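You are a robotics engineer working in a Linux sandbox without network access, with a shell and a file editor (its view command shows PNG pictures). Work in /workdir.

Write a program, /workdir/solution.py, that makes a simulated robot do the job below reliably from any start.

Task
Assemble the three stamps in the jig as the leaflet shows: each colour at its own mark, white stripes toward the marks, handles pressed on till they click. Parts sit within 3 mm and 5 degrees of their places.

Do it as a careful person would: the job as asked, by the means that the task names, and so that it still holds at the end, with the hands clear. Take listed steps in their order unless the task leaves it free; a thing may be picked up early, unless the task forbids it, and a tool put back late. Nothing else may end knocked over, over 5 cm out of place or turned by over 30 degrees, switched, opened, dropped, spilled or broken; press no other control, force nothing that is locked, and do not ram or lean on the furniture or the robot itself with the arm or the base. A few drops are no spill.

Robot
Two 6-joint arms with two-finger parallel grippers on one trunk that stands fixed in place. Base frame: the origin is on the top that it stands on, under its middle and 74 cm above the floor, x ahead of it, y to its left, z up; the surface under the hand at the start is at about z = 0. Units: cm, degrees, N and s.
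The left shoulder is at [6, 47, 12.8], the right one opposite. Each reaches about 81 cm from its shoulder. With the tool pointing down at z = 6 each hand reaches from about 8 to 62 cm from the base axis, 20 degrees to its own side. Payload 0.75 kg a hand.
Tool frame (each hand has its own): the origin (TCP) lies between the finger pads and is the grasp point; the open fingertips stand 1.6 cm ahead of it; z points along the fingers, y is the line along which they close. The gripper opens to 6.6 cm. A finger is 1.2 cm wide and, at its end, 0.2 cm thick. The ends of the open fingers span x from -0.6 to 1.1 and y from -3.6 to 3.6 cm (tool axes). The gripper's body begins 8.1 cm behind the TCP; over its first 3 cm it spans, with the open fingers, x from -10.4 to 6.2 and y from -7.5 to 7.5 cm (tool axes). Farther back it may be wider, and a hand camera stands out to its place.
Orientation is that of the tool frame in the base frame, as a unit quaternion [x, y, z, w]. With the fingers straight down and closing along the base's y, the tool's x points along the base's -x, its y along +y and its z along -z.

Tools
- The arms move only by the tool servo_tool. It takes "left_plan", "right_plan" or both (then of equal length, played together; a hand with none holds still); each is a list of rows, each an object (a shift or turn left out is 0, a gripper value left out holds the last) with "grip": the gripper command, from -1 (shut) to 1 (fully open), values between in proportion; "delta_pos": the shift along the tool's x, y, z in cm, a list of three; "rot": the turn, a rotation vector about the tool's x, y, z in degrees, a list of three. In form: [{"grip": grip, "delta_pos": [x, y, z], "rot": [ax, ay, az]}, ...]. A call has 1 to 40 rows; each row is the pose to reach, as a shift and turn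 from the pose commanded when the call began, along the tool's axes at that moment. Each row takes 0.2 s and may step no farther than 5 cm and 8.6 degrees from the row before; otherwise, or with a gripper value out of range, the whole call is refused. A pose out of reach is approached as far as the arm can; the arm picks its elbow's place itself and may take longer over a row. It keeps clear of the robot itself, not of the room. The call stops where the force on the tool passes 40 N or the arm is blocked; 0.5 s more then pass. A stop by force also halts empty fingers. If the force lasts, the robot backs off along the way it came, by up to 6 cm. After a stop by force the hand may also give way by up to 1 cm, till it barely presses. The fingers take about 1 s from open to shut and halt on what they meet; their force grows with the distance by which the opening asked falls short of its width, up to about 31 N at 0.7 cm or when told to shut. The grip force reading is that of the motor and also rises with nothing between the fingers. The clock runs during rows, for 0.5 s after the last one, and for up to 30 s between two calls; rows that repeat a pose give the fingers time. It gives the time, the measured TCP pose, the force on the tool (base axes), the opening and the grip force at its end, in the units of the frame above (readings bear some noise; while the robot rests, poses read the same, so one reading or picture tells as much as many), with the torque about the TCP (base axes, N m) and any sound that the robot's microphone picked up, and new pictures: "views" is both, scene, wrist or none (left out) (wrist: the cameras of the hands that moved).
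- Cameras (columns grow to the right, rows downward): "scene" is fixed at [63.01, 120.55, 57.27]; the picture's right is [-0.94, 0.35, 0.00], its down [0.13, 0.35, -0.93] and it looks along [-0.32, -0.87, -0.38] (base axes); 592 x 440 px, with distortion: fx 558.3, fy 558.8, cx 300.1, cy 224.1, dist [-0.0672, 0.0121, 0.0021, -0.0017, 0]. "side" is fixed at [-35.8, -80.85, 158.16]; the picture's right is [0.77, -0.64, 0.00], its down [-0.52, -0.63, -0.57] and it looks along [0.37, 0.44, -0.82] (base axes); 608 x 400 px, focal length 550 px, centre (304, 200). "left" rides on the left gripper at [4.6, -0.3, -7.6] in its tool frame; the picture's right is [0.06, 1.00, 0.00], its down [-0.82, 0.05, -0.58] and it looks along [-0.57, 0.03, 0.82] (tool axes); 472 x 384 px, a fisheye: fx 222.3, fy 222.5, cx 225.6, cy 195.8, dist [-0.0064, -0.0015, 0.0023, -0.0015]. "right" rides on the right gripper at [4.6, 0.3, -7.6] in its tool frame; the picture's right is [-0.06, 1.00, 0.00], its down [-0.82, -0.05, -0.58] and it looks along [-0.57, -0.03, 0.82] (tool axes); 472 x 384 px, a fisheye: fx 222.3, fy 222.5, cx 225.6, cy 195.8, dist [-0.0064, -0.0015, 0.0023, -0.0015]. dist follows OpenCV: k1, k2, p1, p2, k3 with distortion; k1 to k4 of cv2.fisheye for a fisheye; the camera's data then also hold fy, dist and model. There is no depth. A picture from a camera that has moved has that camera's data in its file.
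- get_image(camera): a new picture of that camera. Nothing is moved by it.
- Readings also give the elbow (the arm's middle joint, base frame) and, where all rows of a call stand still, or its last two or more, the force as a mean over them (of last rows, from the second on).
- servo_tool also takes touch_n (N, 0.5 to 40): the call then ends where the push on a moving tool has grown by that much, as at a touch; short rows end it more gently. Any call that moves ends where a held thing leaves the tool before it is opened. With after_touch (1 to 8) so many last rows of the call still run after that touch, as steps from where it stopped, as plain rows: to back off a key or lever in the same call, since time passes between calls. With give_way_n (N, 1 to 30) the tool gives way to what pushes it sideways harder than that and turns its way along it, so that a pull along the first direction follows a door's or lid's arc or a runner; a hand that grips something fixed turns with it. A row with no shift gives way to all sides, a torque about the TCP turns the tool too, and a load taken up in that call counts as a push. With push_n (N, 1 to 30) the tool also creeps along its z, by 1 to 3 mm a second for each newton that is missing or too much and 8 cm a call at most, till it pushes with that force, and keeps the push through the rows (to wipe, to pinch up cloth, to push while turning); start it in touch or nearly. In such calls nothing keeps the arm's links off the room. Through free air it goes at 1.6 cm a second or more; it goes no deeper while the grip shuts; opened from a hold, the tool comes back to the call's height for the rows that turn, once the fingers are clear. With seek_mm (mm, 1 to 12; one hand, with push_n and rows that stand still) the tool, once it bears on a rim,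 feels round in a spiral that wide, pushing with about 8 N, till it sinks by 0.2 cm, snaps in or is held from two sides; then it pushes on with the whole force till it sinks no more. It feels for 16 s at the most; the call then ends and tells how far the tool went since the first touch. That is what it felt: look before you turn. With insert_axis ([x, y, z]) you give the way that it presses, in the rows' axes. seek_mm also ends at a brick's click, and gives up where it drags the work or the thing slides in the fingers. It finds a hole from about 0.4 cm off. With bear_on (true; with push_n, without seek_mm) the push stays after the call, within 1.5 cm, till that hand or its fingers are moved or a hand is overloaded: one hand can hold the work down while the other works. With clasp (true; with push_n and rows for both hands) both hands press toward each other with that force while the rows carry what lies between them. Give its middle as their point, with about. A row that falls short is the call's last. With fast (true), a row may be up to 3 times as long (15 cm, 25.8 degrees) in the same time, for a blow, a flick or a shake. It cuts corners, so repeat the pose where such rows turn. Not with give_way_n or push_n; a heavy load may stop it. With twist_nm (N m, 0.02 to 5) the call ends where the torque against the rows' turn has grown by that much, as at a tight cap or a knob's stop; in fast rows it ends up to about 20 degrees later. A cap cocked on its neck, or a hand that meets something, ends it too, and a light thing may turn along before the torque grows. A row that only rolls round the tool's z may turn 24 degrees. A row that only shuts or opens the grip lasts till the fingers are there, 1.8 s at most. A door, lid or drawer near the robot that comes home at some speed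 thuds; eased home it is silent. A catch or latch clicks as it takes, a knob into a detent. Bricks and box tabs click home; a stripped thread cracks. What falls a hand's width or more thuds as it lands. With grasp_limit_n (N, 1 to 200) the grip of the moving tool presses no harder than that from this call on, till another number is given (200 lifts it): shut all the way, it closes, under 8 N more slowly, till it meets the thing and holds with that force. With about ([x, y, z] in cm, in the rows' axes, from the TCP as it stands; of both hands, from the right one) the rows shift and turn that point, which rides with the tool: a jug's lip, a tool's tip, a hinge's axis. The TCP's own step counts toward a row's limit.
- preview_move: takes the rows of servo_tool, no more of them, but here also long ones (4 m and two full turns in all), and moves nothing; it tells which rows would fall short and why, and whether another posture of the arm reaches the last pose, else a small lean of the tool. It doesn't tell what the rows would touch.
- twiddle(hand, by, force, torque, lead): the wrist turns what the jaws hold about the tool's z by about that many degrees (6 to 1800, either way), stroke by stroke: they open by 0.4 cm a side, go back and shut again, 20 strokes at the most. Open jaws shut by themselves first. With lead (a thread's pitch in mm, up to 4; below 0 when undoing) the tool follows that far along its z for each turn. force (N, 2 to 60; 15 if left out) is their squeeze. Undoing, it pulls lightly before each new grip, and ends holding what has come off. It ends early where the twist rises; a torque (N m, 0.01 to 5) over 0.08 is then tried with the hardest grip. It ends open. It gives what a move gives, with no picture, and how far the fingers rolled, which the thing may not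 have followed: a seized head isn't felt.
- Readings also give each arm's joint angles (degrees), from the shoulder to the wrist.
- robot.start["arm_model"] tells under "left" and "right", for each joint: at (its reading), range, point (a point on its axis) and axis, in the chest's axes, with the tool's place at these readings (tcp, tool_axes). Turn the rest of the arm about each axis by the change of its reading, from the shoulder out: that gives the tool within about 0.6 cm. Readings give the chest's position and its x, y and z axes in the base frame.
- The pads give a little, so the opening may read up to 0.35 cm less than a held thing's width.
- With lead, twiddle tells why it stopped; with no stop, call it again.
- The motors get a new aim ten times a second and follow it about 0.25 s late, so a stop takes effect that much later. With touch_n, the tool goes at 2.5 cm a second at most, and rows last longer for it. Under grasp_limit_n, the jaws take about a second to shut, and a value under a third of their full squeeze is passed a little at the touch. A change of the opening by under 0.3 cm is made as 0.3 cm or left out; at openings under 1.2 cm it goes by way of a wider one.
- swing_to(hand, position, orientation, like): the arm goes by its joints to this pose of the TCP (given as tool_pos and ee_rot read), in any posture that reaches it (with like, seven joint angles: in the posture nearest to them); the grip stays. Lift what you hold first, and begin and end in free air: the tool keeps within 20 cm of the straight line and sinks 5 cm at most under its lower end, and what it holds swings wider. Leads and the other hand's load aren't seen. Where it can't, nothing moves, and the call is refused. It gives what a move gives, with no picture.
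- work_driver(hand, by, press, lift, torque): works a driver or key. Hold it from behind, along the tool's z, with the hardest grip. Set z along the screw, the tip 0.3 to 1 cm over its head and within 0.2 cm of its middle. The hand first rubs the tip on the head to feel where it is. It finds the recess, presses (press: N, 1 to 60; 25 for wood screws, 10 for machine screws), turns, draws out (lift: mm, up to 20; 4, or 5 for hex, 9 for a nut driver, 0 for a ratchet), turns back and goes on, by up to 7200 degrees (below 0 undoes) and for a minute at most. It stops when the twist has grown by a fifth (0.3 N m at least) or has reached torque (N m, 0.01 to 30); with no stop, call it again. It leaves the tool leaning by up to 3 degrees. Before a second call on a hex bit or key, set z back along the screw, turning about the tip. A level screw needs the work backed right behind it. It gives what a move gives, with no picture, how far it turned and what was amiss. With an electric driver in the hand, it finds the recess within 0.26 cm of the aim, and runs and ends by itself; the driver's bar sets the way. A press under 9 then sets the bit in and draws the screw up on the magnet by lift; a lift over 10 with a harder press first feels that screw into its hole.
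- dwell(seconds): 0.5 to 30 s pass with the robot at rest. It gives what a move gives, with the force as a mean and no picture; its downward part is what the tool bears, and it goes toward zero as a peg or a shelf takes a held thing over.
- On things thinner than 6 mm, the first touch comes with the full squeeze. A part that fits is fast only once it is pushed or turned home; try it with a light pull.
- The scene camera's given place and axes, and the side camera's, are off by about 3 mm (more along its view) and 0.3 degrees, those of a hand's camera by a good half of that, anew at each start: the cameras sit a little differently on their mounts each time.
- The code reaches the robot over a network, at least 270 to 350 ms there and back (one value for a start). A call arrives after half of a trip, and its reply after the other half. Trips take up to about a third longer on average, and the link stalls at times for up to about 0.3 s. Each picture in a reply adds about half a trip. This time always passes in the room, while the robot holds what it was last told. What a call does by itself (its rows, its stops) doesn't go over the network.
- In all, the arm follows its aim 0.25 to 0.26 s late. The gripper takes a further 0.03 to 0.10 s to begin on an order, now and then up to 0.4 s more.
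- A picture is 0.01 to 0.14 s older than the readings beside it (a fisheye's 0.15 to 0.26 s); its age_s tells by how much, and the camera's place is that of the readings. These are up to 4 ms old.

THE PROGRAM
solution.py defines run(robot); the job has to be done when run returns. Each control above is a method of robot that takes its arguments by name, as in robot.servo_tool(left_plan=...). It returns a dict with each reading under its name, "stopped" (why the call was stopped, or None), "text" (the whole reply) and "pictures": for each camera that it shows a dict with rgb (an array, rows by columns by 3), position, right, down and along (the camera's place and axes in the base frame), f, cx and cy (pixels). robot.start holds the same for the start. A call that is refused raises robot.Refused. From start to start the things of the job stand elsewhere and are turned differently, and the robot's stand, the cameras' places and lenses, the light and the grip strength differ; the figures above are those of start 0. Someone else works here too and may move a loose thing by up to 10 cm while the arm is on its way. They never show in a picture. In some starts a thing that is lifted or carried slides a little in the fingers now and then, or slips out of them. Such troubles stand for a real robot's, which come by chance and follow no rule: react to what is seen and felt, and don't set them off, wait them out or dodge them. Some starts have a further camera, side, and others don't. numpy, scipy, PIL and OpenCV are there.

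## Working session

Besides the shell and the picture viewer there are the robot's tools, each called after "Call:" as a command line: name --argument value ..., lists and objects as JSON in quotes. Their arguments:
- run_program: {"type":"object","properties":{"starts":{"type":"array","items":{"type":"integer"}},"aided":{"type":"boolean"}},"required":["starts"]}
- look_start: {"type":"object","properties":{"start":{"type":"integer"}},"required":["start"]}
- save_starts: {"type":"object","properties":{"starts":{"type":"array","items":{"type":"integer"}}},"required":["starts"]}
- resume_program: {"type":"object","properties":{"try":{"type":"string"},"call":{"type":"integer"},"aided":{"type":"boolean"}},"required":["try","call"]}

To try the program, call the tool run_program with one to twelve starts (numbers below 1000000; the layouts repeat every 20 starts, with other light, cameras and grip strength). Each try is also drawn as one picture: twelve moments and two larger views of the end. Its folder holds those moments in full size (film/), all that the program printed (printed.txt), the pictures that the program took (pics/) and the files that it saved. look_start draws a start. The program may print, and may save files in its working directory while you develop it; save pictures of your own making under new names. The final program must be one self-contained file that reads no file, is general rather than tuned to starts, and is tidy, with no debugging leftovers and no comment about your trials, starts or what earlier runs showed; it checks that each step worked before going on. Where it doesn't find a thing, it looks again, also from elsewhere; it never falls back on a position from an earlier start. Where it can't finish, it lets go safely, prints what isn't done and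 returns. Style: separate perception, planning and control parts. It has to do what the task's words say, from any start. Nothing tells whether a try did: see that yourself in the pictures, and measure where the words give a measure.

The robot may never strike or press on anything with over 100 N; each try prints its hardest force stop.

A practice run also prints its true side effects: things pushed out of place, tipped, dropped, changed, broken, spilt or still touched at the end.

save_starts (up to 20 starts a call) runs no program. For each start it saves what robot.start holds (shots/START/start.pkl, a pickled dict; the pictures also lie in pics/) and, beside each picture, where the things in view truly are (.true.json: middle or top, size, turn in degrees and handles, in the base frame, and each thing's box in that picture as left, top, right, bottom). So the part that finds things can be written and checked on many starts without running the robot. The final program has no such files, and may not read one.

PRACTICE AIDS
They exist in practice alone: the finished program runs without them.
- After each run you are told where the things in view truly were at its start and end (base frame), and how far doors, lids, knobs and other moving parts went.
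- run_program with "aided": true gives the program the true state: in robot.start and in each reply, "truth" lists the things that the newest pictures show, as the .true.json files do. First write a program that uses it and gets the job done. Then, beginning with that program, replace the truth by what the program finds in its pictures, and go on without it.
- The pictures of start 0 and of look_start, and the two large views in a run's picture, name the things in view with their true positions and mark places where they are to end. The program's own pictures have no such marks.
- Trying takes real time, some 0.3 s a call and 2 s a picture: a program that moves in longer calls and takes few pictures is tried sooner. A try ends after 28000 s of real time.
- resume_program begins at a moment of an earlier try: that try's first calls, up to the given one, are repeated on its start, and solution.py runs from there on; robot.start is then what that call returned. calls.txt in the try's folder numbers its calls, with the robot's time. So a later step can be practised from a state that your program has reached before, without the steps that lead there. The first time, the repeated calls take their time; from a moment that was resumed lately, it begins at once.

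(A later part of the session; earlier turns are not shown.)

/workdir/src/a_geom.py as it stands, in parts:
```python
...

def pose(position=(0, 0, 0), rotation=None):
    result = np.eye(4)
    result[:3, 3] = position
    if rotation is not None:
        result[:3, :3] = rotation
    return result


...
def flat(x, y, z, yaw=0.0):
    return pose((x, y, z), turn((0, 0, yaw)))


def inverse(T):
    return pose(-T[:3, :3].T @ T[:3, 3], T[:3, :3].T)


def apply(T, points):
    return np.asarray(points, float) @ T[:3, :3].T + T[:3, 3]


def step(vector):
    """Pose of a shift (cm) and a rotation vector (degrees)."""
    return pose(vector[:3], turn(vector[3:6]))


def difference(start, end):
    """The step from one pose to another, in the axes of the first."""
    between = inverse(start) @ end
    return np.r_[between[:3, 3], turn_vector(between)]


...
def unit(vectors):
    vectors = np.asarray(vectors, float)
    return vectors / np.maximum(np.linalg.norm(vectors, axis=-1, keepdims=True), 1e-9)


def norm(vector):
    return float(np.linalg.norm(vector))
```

View /workdir/v/a.png

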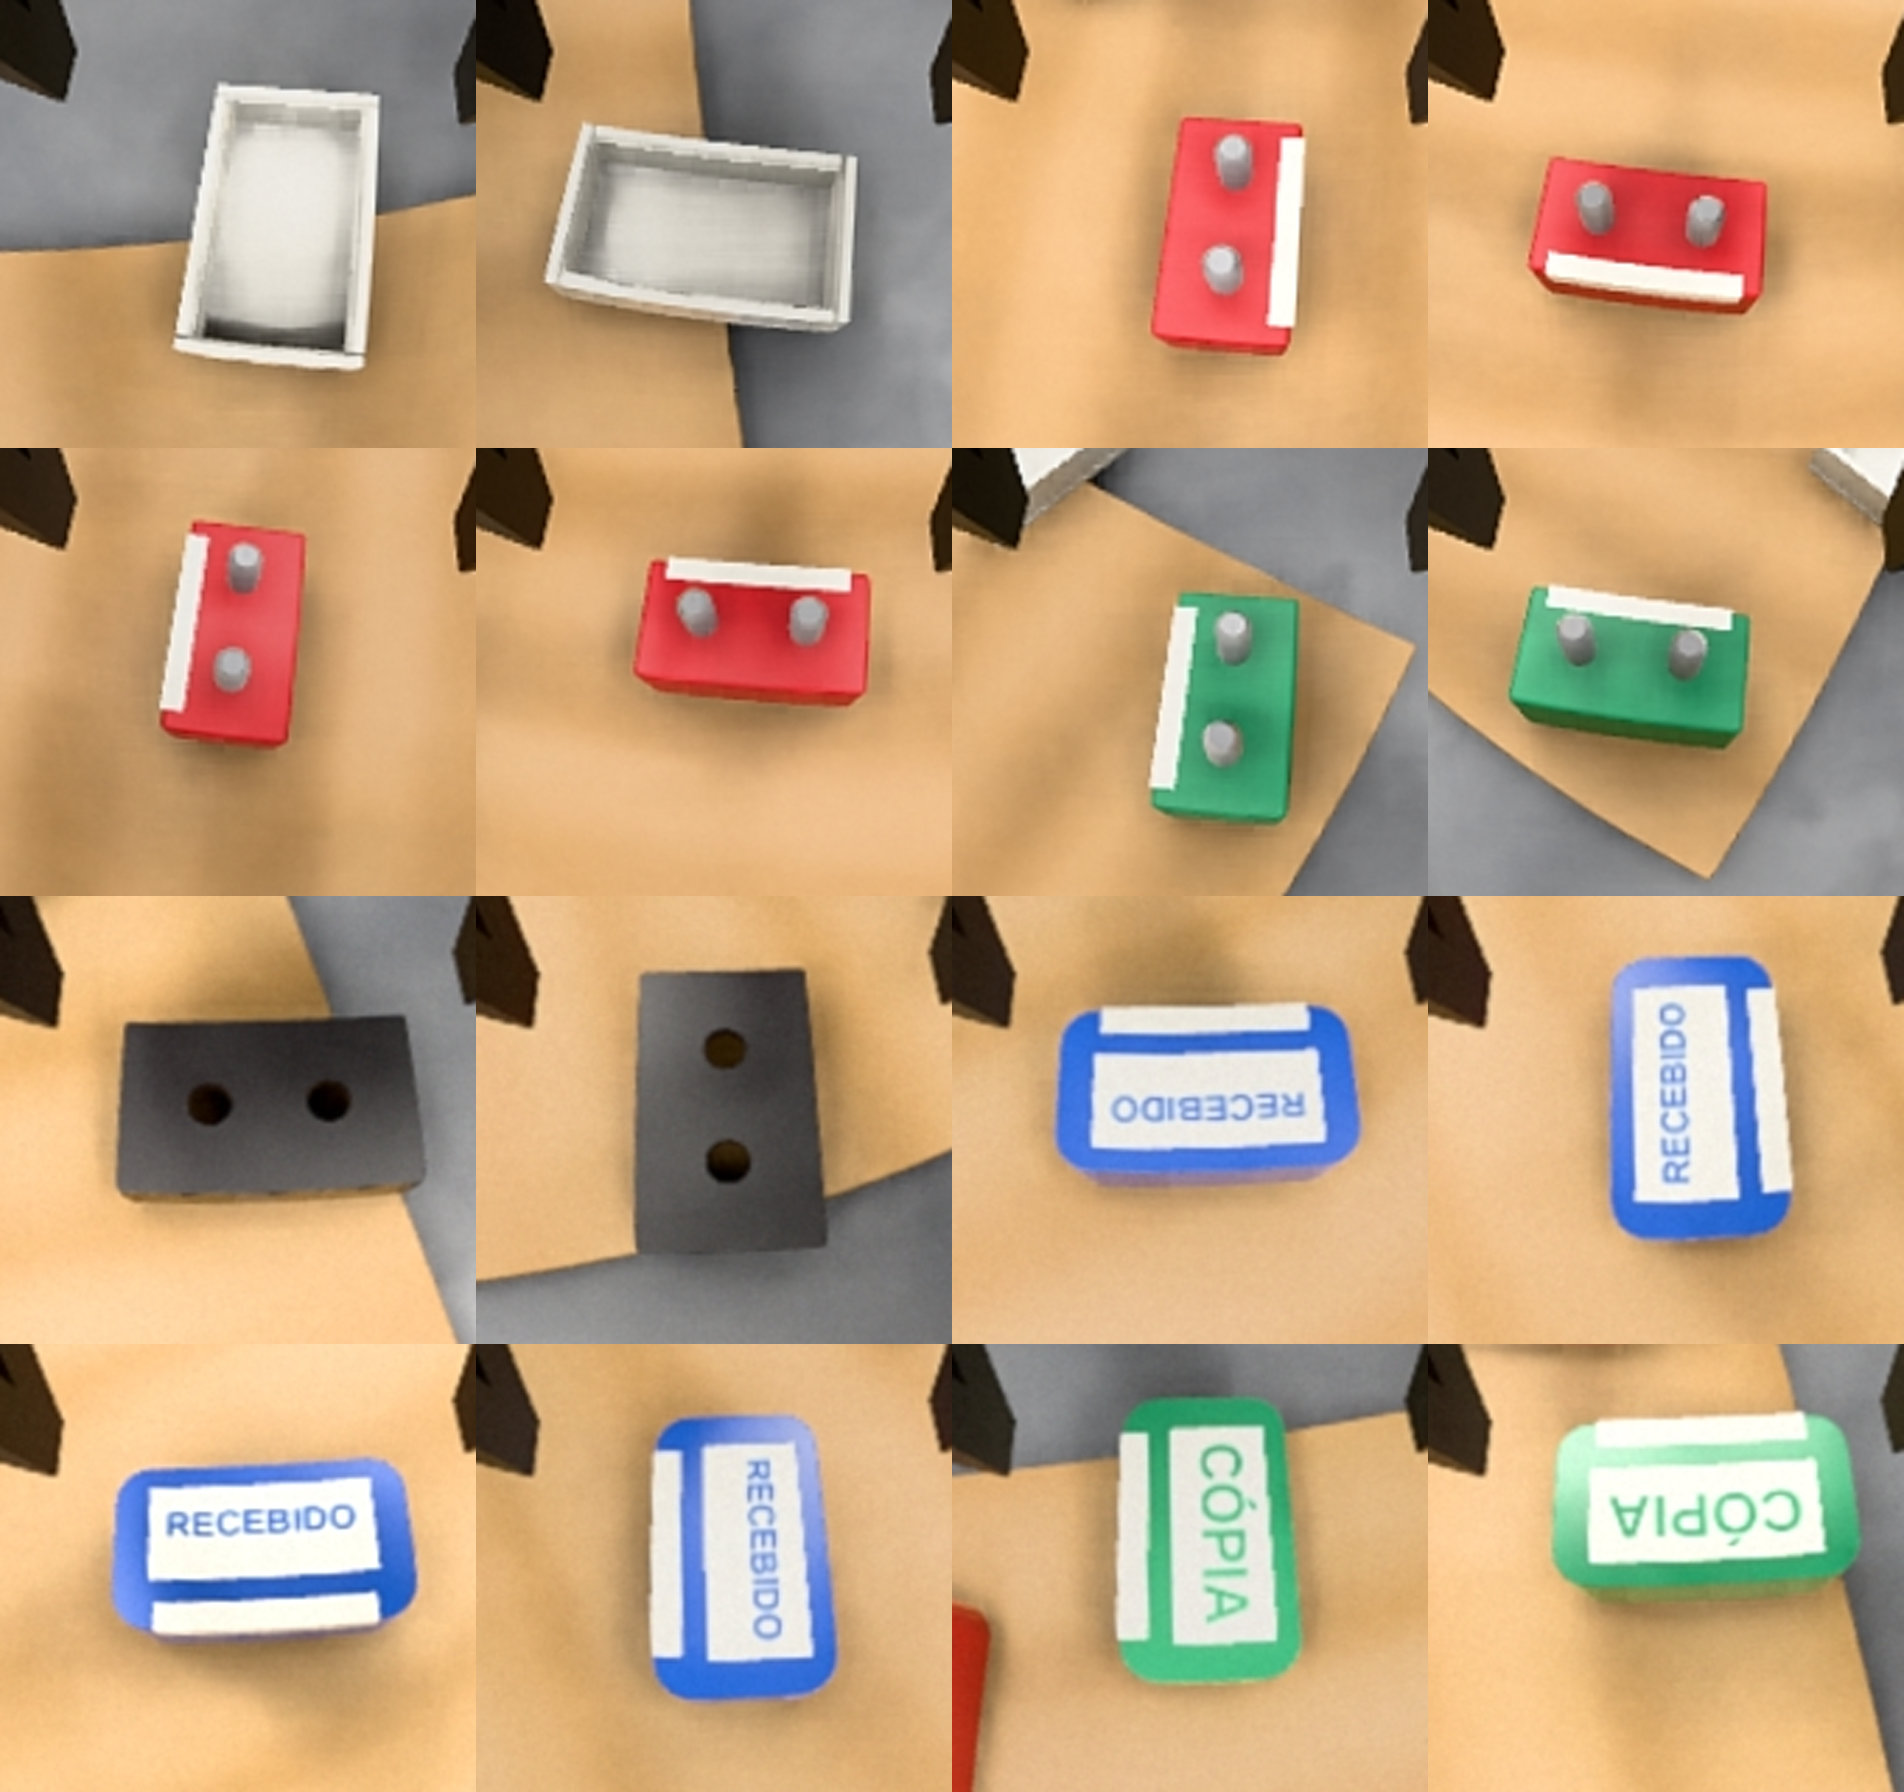

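```bash
cd /workdir; cat > src/b_shapes.py <<'E'

# ------------------------------------------------------- shapes of the things
# A thing's frame has its origin in the middle of its underside, z up, y along
# its length, and its stripe (the jig: its marks) toward -x.

NOTHING, GREY, WHITE, DARK, RED, GREEN, BLUE, FINGER = range(8)
COLOURS = {"red": RED, "green": GREEN, "blue": BLUE}


class Shape:
    """Convex solids, each of one material, and the edges that may show in a picture."""

    def __init__(self):
        self.solids = []
        self.edges = []

    def add(self, lower, upper, material, rims=(True, True), uprights=True):
        """Adds the solid between two anticlockwise rings of corners."""
        lower, upper = np.asarray(lower, float), np.asarray(upper, float)
        sides = unit(np.cross(np.roll(lower, -1, 0) - lower, upper - lower))
        normals = np.vstack([sides, (0, 0, -1), (0, 0, 1)])
        corners = np.vstack([lower, upper])
        middle = corners.mean(0)
        radius = np.linalg.norm(corners - middle, axis=1).max()
        self.solids.append((normals, (corners @ normals.T).max(0), material, middle, radius))
        for ring, shown in zip((lower, upper), rims):
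            if shown:
                self.outline(ring)
        if uprights:
            self.edges += list(zip(lower, upper))

    def outline(self, ring):
        self.edges += list(zip(ring, np.roll(ring, -1, 0)))

    def box(self, width, length, bottom, top, material, at=(0, 0), radius=0.0, edges=True):
        self.add(ring(width, length, bottom, at, radius), ring(width, length, top, at, radius),
                 material, (edges, edges), edges)

    def patch(self, corners, material):
        """A flat print on an upward face."""
        self.add(corners, corners + (0, 0, 0.01), material, (False, True), False)

    def walls(self, width, length, thickness, bottom, top, material, at=(0, 0)):
        for side in (-1, 1):
            self.box(thickness, length, bottom, top, material, edges=False,
                     at=(at[0] + side * (width - thickness) / 2, at[1]))
            self.box(width, thickness, bottom, top, material, edges=False,
                     at=(at[0], at[1] + side * (length - thickness) / 2))
        for inset in (0, 2 * thickness):
            lower, upper = (ring(width - inset, length - inset, z, at) for z in (bottom, top))
            self.outline(lower)
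            self.outline(upper)
            self.edges += list(zip(lower, upper))


def ring(width, length, z, at=(0, 0), radius=0.0):
    """Corners of a rectangle, rounded if it has a radius."""
    corners = []
    for quarter, (sx, sy) in enumerate(((1, 1), (-1, 1), (-1, -1), (1, -1))):
        for angle in np.radians(90 * quarter + np.linspace(0, 90, 4 if radius > 0.3 else 2 if radius else 1)):
            corners.append((at[0] + sx * (width / 2 - radius) + radius * np.cos(angle),
                            at[1] + sy * (length / 2 - radius) + radius * np.sin(angle), z))
    return np.array(corners)


def circle(diameter, z, at, corners=10):
    angles = np.arange(corners) * 2 * np.pi / corners
    return np.c_[at[0] + diameter / 2 * np.cos(angles), at[1] + diameter / 2 * np.sin(angles),
                 np.full(corners, z)]


def finger_shape(gap):
    """The two fingers in the tool's frame, drawn a little too large."""
    shape = Shape()
    sections = ((1.85, 0.72, -0.15, 0.45), (-2.7, 1.8, 0.05, 2.45), (-2.8, 1.9, 0.05, 6.5), (-7.0, 3.2, 0.3, 6.5))
    for side in (-1, 1):
        rings = [ring(2 * half, outer - inner, z, (0, side * (gap + inner + outer) / 2))
                 for z, half, inner, outer in sections]
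        shape.add(rings[1], rings[0], FINGER, (False, False), False)
        shape.add(rings[3], rings[2], FINGER, (False, False), False)
    return shape

E
cat > models.py <<'E'
DIM=dict(
 jig=dict(W=8.8,L=25.6,top=1.3,rim=1.9,px=0.9,pitch=8.2,pw=4.3,pl=6.5,pt=0.35,mx=-3.0,mw=1.4,ml=5.2),
 cover=dict(W=3.4,L=5.6,H=1.5,t=0.25,fl=0.2),
 die=dict(W=2.7,L=4.9,H=2.6,top=4.1,py=1.15,pd=0.7,pd2=0.45,ph=3.8,sx=-1.13,sw=0.5,sl=4.2,s0=2.1,s1=2.63),
 housing=dict(W=3.4,L=5.6,H=1.8,py=1.15,hd=0.85),
 handle=dict(W=3.2,L=5.6,H=2.2,r=0.7,lx=0.25,lw=1.75,ll=4.3,sx=-1.38,sw=0.5,sl=4.0,s0=1.7,s1=2.23))
def build(kind,d,col=RED):
    s=Shape()
    if kind=='jig':
        s.box(d['W'],d['L'],0,d['top'],GREY)
        for k,c in ((1,RED),(0,BLUE),(-1,GREEN)):
            s.walls(d['pw'],d['pl'],d['pt'],d['top'],d['rim'],DARK,(d['px'],k*d['pitch']))
            s.patch(ring(d['mw'],d['ml'],d['top'],(d['mx'],k*d['pitch'])),c)
    if kind=='cover':
        s.walls(d['W'],d['L'],d['t'],0,d['H'],WHITE)
        s.box(d['W']-.1,d['L']-.1,0,d['fl'],WHITE,edges=False)
    if kind=='die':
        s.box(d['W'],d['L'],0,d['H'],col)
        s.box(d['sw'],d['sl'],d['s0'],d['s1'],WHITE,(d['sx'],0))
        for k in(-1,1):
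            at=(0,k*d['py'])
            s.add(circle(d['pd'],d['H'],at),circle(d['pd'],d['ph'],at),GREY)
            s.add(circle(d['pd'],d['ph'],at),circle(d['pd2'],d['top'],at),GREY,(False,True))
    if kind=='housing':
        s.box(d['W'],d['L'],0,d['H'],DARK)
        for k in(-1,1): s.patch(circle(d['hd'],d['H'],(0,k*d['py']),12),HOLE)
    if kind=='handle':
        s.box(d['W'],d['L'],0,d['H'],col,radius=d['r'])
        s.box(d['sw'],d['sl'],d['s0'],d['s1'],WHITE,(d['sx'],0))
        s.patch(ring(d['lw'],d['ll'],d['H'],(d['lx'],0)),WHITE)
    return s
E
sed -i 's/^NOTHING, GREY, WHITE, DARK, RED, GREEN, BLUE, FINGER = range(8)/NOTHING, GREY, WHITE, DARK, HOLE, RED, GREEN, BLUE, FINGER = range(9)/' src/b_shapes.py
cat > src/c_fit.py <<'E'

# ---------------------------------------------------------------- perception


class View:
    """A picture from a hand's fisheye camera."""

    IMAGE_CIRCLE = 238.0

    def __init__(self, picture):
        self.image = picture["rgb"].astype(np.float32)
        self.focal = np.array([picture["f"], picture.get("fy", picture["f"])])
        self.centre = np.array([picture["cx"], picture["cy"]])
        self.distortion = np.r_[1.0, picture["dist"]][::-1]
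        axes = np.array([picture["right"], picture["down"], picture["along"]]).T
        self.pose = pose(picture["position"], Rotation.from_matrix(axes).as_matrix())

    def project(self, points):
        """Pixels of points in the camera's frame."""
        aside = np.maximum(np.hypot(points[..., 0], points[..., 1]), 1e-9)
        angle = np.arctan2(aside, points[..., 2])
        radius = angle * np.polyval(self.distortion, angle ** 2)
        return points[..., :2] * (radius / aside)[..., None] * self.focal + self.centre

    def rays(self, pixels):
        offset = (pixels - self.centre) / self.focal
        angle = radius = np.maximum(np.linalg.norm(offset, axis=-1), 1e-9)
        for _ in range(4):
            angle = radius / np.polyval(self.distortion, np.minimum(angle, 1.4) ** 2)
        return np.concatenate([offset * (np.sin(angle) / radius)[..., None], np.cos(angle)[..., None]], -1)

    def contains(self, pixels, margin=0.0):
        size = np.array(self.image.shape[1::-1]) - 1
        return (np.all((pixels >= margin) & (pixels <= size - margin), axis=-1)
                & (np.linalg.norm(pixels - self.centre, axis=-1) < self.IMAGE_CIRCLE - margin))

    def colours(self, pixels):
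        table = pixels.astype(np.float32).reshape(len(pixels), -1, 2)
        return cv2.remap(self.image, table, None, cv2.INTER_LINEAR).reshape(*pixels.shape[:-1], 3)


def likeness(colours, material):
    """How much colours look like a material; a clear edge makes a step of about 0.5."""
    r, g, b = colours[..., 0], colours[..., 1], colours[..., 2]
    peak = np.maximum(np.maximum(r, g), b) + 20
    if material == RED:
        return np.clip(np.minimum(r - g, r - 2 * g + b) / peak, 0, 1)
    if material == GREEN:
        return np.clip(np.minimum(g - r, 4 * (g - b)) / peak, 0, 1)
    if material == BLUE:
        return np.clip(np.minimum(b - r, 2 * (b - g)) / peak, 0, 1)
    if material == WHITE:
        return np.minimum(np.minimum(r, g), b) / 160
    brightness = np.log((r + g + b) / 3 + 25)
    return -0.7 * brightness if material in (DARK, HOLE) else brightness


def cast(rays, scene):
    """Distance, material, normal and owner of what each ray meets first.

    The scene is a list of shapes with their poses in the camera's frame."""
    distance = np.full(len(rays), np.inf)
    material = np.full(len(rays), NOTHING)
    normal = np.zeros((len(rays), 3))
    owner = np.full(len(rays), -1)
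    for index, (shape, T) in enumerate(scene):
        eye, local = inverse(T)[:3, 3], rays @ T[:3, :3]
        for normals, offsets, stuff, middle, radius in shape.solids:
            away = middle - eye
            near = np.nonzero(away @ away - (local @ away) ** 2 < radius ** 2)[0]
            if not len(near):
                continue
            slope = local[near] @ normals.T
            slope[np.abs(slope) < 1e-9] = 1e-9
            reach = (offsets - normals @ eye) / slope
            entries = np.where(slope < 0, reach, -np.inf)
            entry = entries.max(1)
            hit = (entry < np.where(slope > 0, reach, np.inf).min(1)) & (entry > 0) & (entry < distance[near])
            near = near[hit]
            distance[near], material[near], owner[near] = entry[hit], stuff, index
            normal[near] = normals[entries[hit].argmax(1)] @ T[:3, :3].T
    return distance, material, normal, owner


@dataclass
class Probes:
    """Points on the visible edges of a shape, and how each edge should look."""
    points: np.ndarray       # in the shape's frame
    pixels: np.ndarray
    across: np.ndarray       # unit vector in the picture, away from the telling material
    telling: np.ndarray      # the material that marks the edge (GREY: the brighter side)
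    weight: np.ndarray
    span: np.ndarray         # length of edge that the point stands for, in pixels
    source: np.ndarray


def probe_edges(view, shape, T, others, spacing):
    starts, ends = np.array(shape.edges).transpose(1, 0, 2)
    lengths = np.linalg.norm(view.project(apply(T, ends)) - view.project(apply(T, starts)), axis=1)
    counts = np.where(lengths < 2, 0, np.clip(np.round(lengths / spacing), 1, 40)).astype(int)
    edge = np.repeat(np.arange(len(counts)), counts)
    share = (np.arange(len(edge)) - np.repeat(np.cumsum(counts) - counts, counts) + 0.5) / counts[edge]
    points = starts[edge] + share[:, None] * (ends - starts)[edge]
    placed = apply(T, points)
    pixels = view.project(placed)
    along = unit(view.project(apply(T, points + 0.01 * unit(ends - starts)[edge])) - pixels)
    across = along[:, ::-1] * (1, -1)
    beside = pixels + np.array([-2.0, -0.1, 0.1, 2.0])[:, None, None] * across
    hits = cast(view.rays(beside).reshape(-1, 3), [(shape, T)] + others)
    distance, material, normal, owner = (h.reshape(4, len(points), *h.shape[1:]) for h in hits)
    depth = np.linalg.norm(placed, axis=1)
    touching = (np.abs(distance[1:3] - depth) < 0.12) & (owner[1:3] == 0)
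    shown = (touching.any(0) & (distance[1:3] > depth - 0.12).all(0) & (material != FINGER).all(0)
             & (material[0] == material[1]) & (material[2] == material[3]) & view.contains(pixels, 5))
    fold = material[1] == material[2]
    upward = normal @ T[:3, 2]
    with np.errstate(invalid="ignore"):
        lighter = upward[1] - upward[2] + 0.4 * np.clip(np.nan_to_num(distance[2] - distance[1]), -1, 1)
    wide = (np.abs(upward[0] - upward[1]) < 0.3) & (np.abs(upward[2] - upward[3]) < 0.3)
    shown &= ~fold | ((np.abs(lighter) > 0.3) & wide)
    first = np.where(fold, lighter > 0, material[1] > material[2])
    telling = np.where(fold, GREY, np.maximum(material[1], material[2]))
    span = lengths[edge] / counts[edge]
    weight = np.where(telling == GREY, 0.3, 1.0) * np.minimum(span / spacing, 1)
    across = across * np.where(first, 1, -1)[:, None]
    return Probes(*(a[shown] for a in (points, pixels, across, telling, weight, span, np.c_[edge, share])))


def find_edges(view, probes, reach):
    """Offset of the real edge from each probe, in pixels, and how clear it is (0 to 1)."""
    offsets = np.arange(-reach - 3, reach + 3.01, 0.5)
    along = probes.across[:, ::-1] * (1, -1) * probes.span[:, None]
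    pixels = (probes.pixels[:, None, None] + offsets[:, None, None] * probes.across[:, None, None]
              + np.linspace(-0.4, 0.4, 5)[:, None] * along[:, None, None])
    profiles = view.colours(pixels).mean(2)
    alike = np.zeros(profiles.shape[:2])
    for material in np.unique(probes.telling):
        rows = probes.telling == material
        alike[rows] = likeness(profiles[rows], material)
    drop = alike[:, 3:-9] - alike[:, 9:-3]
    middle = offsets[6:-6]
    drop *= view.contains(probes.pixels[:, None] + middle[:, None] * probes.across[:, None], 2)
    best = (np.minimum(drop, 0.3 + 0.2 * drop) * np.exp(-0.4 * (middle / reach) ** 2)).argmax(1)
    rows = np.arange(len(best))[:, None]
    clear = np.clip((drop[rows[:, 0], best] - 0.03) / 0.12, 0, 1)
    found = middle[best]
    for _ in range(3):
        index = np.clip(np.round((found - offsets[0]) * 2).astype(int), 5, len(offsets) - 6)
        window = index[:, None] + np.arange(-5, 6)
        local = profiles[rows, window]
        change = local[:, 1:3].mean(1) - local[:, -3:-1].mean(1)
        slope = np.einsum("nkc,nc->nk", local[:, :-1] - local[:, 1:], change)
        slope = np.maximum(slope - 0.3 * slope[:, 2:-2].max(1, keepdims=True), 0) + 1e-9
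        places = offsets[window[:, :-1]] + 0.25
        slope *= np.exp(-0.5 * ((places - found[:, None]) / 1.5) ** 2)
        found = (slope * places).sum(1) / slope.sum(1)
    return found, clear


@dataclass
class Fit:
    pose: np.ndarray         # in the camera's frame
    support: float = 0.0     # share of the expected edges that lie where the pose puts them
    amount: float = 0.0      # weighted number of such edge points
    spread: np.ndarray = field(default_factory=lambda: np.full(6, np.inf))


def fit_pose(view, shape, T, others=(), reaches=(8, 5, 3, 2), prior=None, spacing=7.0):
    """Moves a shape till its edges lie on those of the picture.

    prior is a pose with its standard deviations along the shape's own axes."""
    expected, sigma = prior or (T, (3, 3, 3, 15, 15, 30))
    stiffness = 1 / np.asarray(sigma, float) ** 2
    fit = Fit(T)
    for reach in reaches:
        probes = probe_edges(view, shape, T, list(others), spacing)
        if len(probes.points) < 8:
            return Fit(T)
        found, clear = find_edges(view, probes, reach)
        targets = probes.pixels + found[:, None] * probes.across
        arms = np.radians(np.cross(np.eye(3)[:, None], probes.points))
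        motions = np.concatenate([np.broadcast_to(np.eye(3)[:, None], arms.shape), arms])
        for scale in np.geomspace(reach, max(0.6, reach / 4), 4):
            pixels = view.project(apply(T, probes.points))
            misses = ((targets - pixels) * probes.across).sum(1)
            shifted = view.project(apply(T, probes.points + 1e-3 * motions))
            jacobian = ((shifted - pixels) * probes.across).sum(2).T / 1e-3
            weights = probes.weight * clear / (1 + (misses / scale) ** 2) ** 2 / max(0.8, reach / 3) ** 2
            normal = jacobian.T @ (weights[:, None] * jacobian) + np.diag(stiffness)
            move = np.linalg.solve(normal, jacobian.T @ (weights * misses) + stiffness * difference(T, expected))
            T = T @ step(move)
        agree = probes.weight * clear * np.exp(-0.5 * ((misses - jacobian @ move) / 0.9) ** 2)
        fit = Fit(T, agree.sum() / probes.weight.sum(), agree.sum(), np.sqrt(np.diag(np.linalg.inv(normal))))
    return fit

E
cat > dev.py <<'E'
import glob,pickle,time,sys
for _f in ('a_geom','b_shapes','c_fit'): exec(compile(open(f'/workdir/src/{_f}.py').read(),_f,'exec'))
exec(open('/workdir/models.py').read())
np.set_printoptions(precision=2,suppress=True,linewidth=200)
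def toolpose(r,h): return pose(r[h+'_tool_pos'],Rotation.from_quat(r[h+'_ee_rot']).as_matrix())
def draw(view,shape,T,others=(),sc=3,size=None,reach=2):
    p=probe_edges(view,shape,T,list(others),7.)
    im=cv2.resize(view.image.astype(np.uint8)[:,:,::-1],None,fx=sc,fy=sc,interpolation=cv2.INTER_CUBIC)
    if len(p.points):
      f,c=find_edges(view,p,reach)
      for px,a,ff,cc,sp in zip(p.pixels,p.across,f,c,p.span):
        t=a[::-1]*(1,-1)*sp*.3;q=lambda u:tuple(np.round(((u+.5)*sc-.5)*16).astype(int))
        cv2.line(im,q(px-t),q(px+t),(0,255,255) if cc>.3 and abs(ff)<1 else (255,0,255),1,cv2.LINE_AA,4)
    if size:
        c=(view.project(apply(T,[[0,0,1.]]))[0]*sc).astype(int);w,h=size[0]*sc//2,size[1]*sc//2
        im=cv2.copyMakeBorder(im,h,h,w,w,cv2.BORDER_CONSTANT);c=np.clip(c,0,[472*sc-1,384*sc-1]);im=im[c[1]:c[1]+2*h,c[0]:c[0]+2*w]
    return im[::-1,::-1].copy()
def sheet(ims,cols,out='/workdir/v/a.png'):
    ims=list(ims)
    while len(ims)%cols: ims.append(ims[0]*0)
    cv2.imwrite(out,np.vstack([np.hstack(ims[i:i+cols]) for i in range(0,len(ims),cols)]))
E
cat > cal_jig.py <<'E'
exec(open('/workdir/dev.py').read())
from scipy.optimize import least_squares
def calibrate(kind,items,free,rounds=3,spacing=7.):
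    """items: [view,T,others,col,prior]"""
    d=DIM[kind]
    for rd in range(rounds):
        obs=[]
        for it in items:
            v,T,oth,col=it[:4];sh=build(kind,d,col)
            f=fit_pose(v,sh,T,oth,reaches=(3,2),prior=it[4] if len(it)>4 else None);it[1]=f.pose
            p=probe_edges(v,sh,f.pose,oth,spacing);fo,cl=find_edges(v,p,3)
            obs.append((p,p.pixels+fo[:,None]*p.across,cl*p.weight))
        def res(dd,v,T,o):
            p,tg,w=o;E=np.array(build(kind,dd).edges) if isinstance(dd,dict) else dd
            e=p.source[:,0].astype(int);pts=E[e,0]+p.source[:,1:]*(E[e,1]-E[e,0])
            return ((tg-v.project(apply(T,pts)))*p.across).sum(1)
        for gn in range(3):
            E0=np.array(build(kind,d).edges);Es=[np.array(build(kind,{**d,k:d[k]+1e-3}).edges) for k in free]
            H=np.eye(len(free))*4;g=np.zeros(len(free));rs=[]
            for it,o in zip(items,obs):
                v,T=it[:2];r=res(E0,v,T,o);w=o[2]/(1+(r/.8)**2)**2
                Jd=np.array([(res(E,v,T,o)-r)/1e-3 for E in Es]).T
                Jp=np.array([(res(E0,v,T@step(e*1e-3),o)-r)/1e-3 for e in np.eye(6)]).T
                st=1/np.array(it[4][1])**2 if len(it)>4 else np.zeros(6)+1e-3
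                bp=st*difference(it[4][0],T) if len(it)>4 else np.zeros(6)
                A=Jp.T@(w[:,None]*Jp)+np.diag(st);B=Jp.T@(w[:,None]*Jd);a=Jp.T@(w*r)+bp
                H+=Jd.T@(w[:,None]*Jd)-B.T@np.linalg.solve(A,B);g+=Jd.T@(w*r)-B.T@np.linalg.solve(A,a)
                rs.append((r[o[2]>.2],A,B,a))
            dx=-np.linalg.solve(H,g)
            for k,x in zip(free,dx): d[k]+=x
            for it,(r,A,B,a) in zip(items,rs): it[1]=it[1]@step(-np.linalg.solve(A,a+B@dx))
        allr=np.concatenate([r[0] for r in rs])
        print(kind,rd,'mad %.2f'%(1.48*np.median(abs(allr))),{k:round(float(d[k]),3) for k in free})
    print('  sd',dict(zip(free,np.round(np.sqrt(np.diag(np.linalg.inv(H)))*.5,3).tolist())))
def fingers(r,h,v): return [(finger_shape(r[h+'_finger_gap']),inverse(v.pose)@toolpose(r,h))]
if __name__=='__main__':
  for s,jy in ((5,-3),(0,2)):
    L=pickle.load(open(f'runs/004_start{s}/log.pkl','rb'))
    J=flat(34,jy,0);sh=build('jig',DIM['jig']);items=[];t=time.time();out=[]
    for i,r in enumerate(L):
        if not r.get('pictures'): continue
        h=r['hand'];v=View(r['pictures'][h]);oth=fingers(r,h,v);T0=inverse(v.pose)@J
        f=max((fit_pose(v,sh,T0@flat(dx,dy,0),oth,reaches=(16,12,8,5,3,2)) for dx,dy in((0,0),(.7,0),(-.7,0),(0,.7),(0,-.7))),key=lambda f:f.amount) if (i<13 or 105<i<119) else fit_pose(v,sh,T0@corr,oth)
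        corr=inverse(T0)@f.pose
        out.append((i,[v,f.pose,oth,RED]))
        if i<13 or 105<i<119: items.append(out[-1][1])
    calibrate('jig',items,['top','px','pitch','pw','pl','pt','mx','mw','ml'])
    sh=build('jig',DIM['jig']);res={}
    for i,it in out:
        f=fit_pose(it[0],sh,it[1],it[2],reaches=(4,2,2));res[i]=f
    pickle.dump({i:(J@inverse(f.pose),f.support) for i,f in res.items()},open(f'true{s}.pkl','wb'))
    if s==5: sheet([draw(it[0],sh,it[1],it[2],2)[-460:] for it in (items[1],items[3],items[5],items[10])],2)
E
python3 cal_jig.py
```

```text
jig 0 mad 0.31 {'top': 1.398, 'px': 0.833, 'pitch': 8.271, 'pw': 4.339, 'pl': 6.549, 'pt': 0.359, 'mx': -3.0, 'mw': 1.409, 'ml': 5.252}
jig 1 mad 0.27 {'top': 1.408, 'px': 0.817, 'pitch': 8.273, 'pw': 4.345, 'pl': 6.552, 'pt': 0.361, 'mx': -3.016, 'mw': 1.408, 'ml': 5.252}
jig 2 mad 0.26 {'top': 1.41, 'px': 0.807, 'pitch': 8.273, 'pw': 4.345, 'pl': 6.552, 'pt': 0.361, 'mx': -3.026, 'mw': 1.408, 'ml': 5.252}
  sd {'top': 0.005, 'px': 0.004, 'pitch': 0.003, 'pw': 0.003, 'pl': 0.004, 'pt': 0.002, 'mx': 0.004, 'mw': 0.002, 'ml': 0.005}
jig 0 mad 0.43 {'top': 1.462, 'px': 0.795, 'pitch': 8.26, 'pw': 4.305, 'pl': 6.513, 'pt': 0.338, 'mx': -3.028, 'mw': 1.38, 'ml': 5.214}
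jig 1 mad 0.41 {'top': 1.483, 'px': 0.793, 'pitch': 8.258, 'pw': 4.304, 'pl': 6.512, 'pt': 0.341, 'mx': -3.028, 'mw': 1.378, 'ml': 5.211}
jig 2 mad 0.41 {'top': 1.489, 'px': 0.792, 'pitch': 8.257, 'pw': 4.304, 'pl': 6.512, 'pt': 0.342, 'mx': -3.028, 'mw': 1.378, 'ml': 5.211}
  sd {'top': 0.006, 'px': 0.004, 'pitch': 0.003, 'pw': 0.004, 'pl': 0.005, 'pt': 0.002, 'mx': 0.003, 'mw': 0.003, 'ml': 0.005}
```

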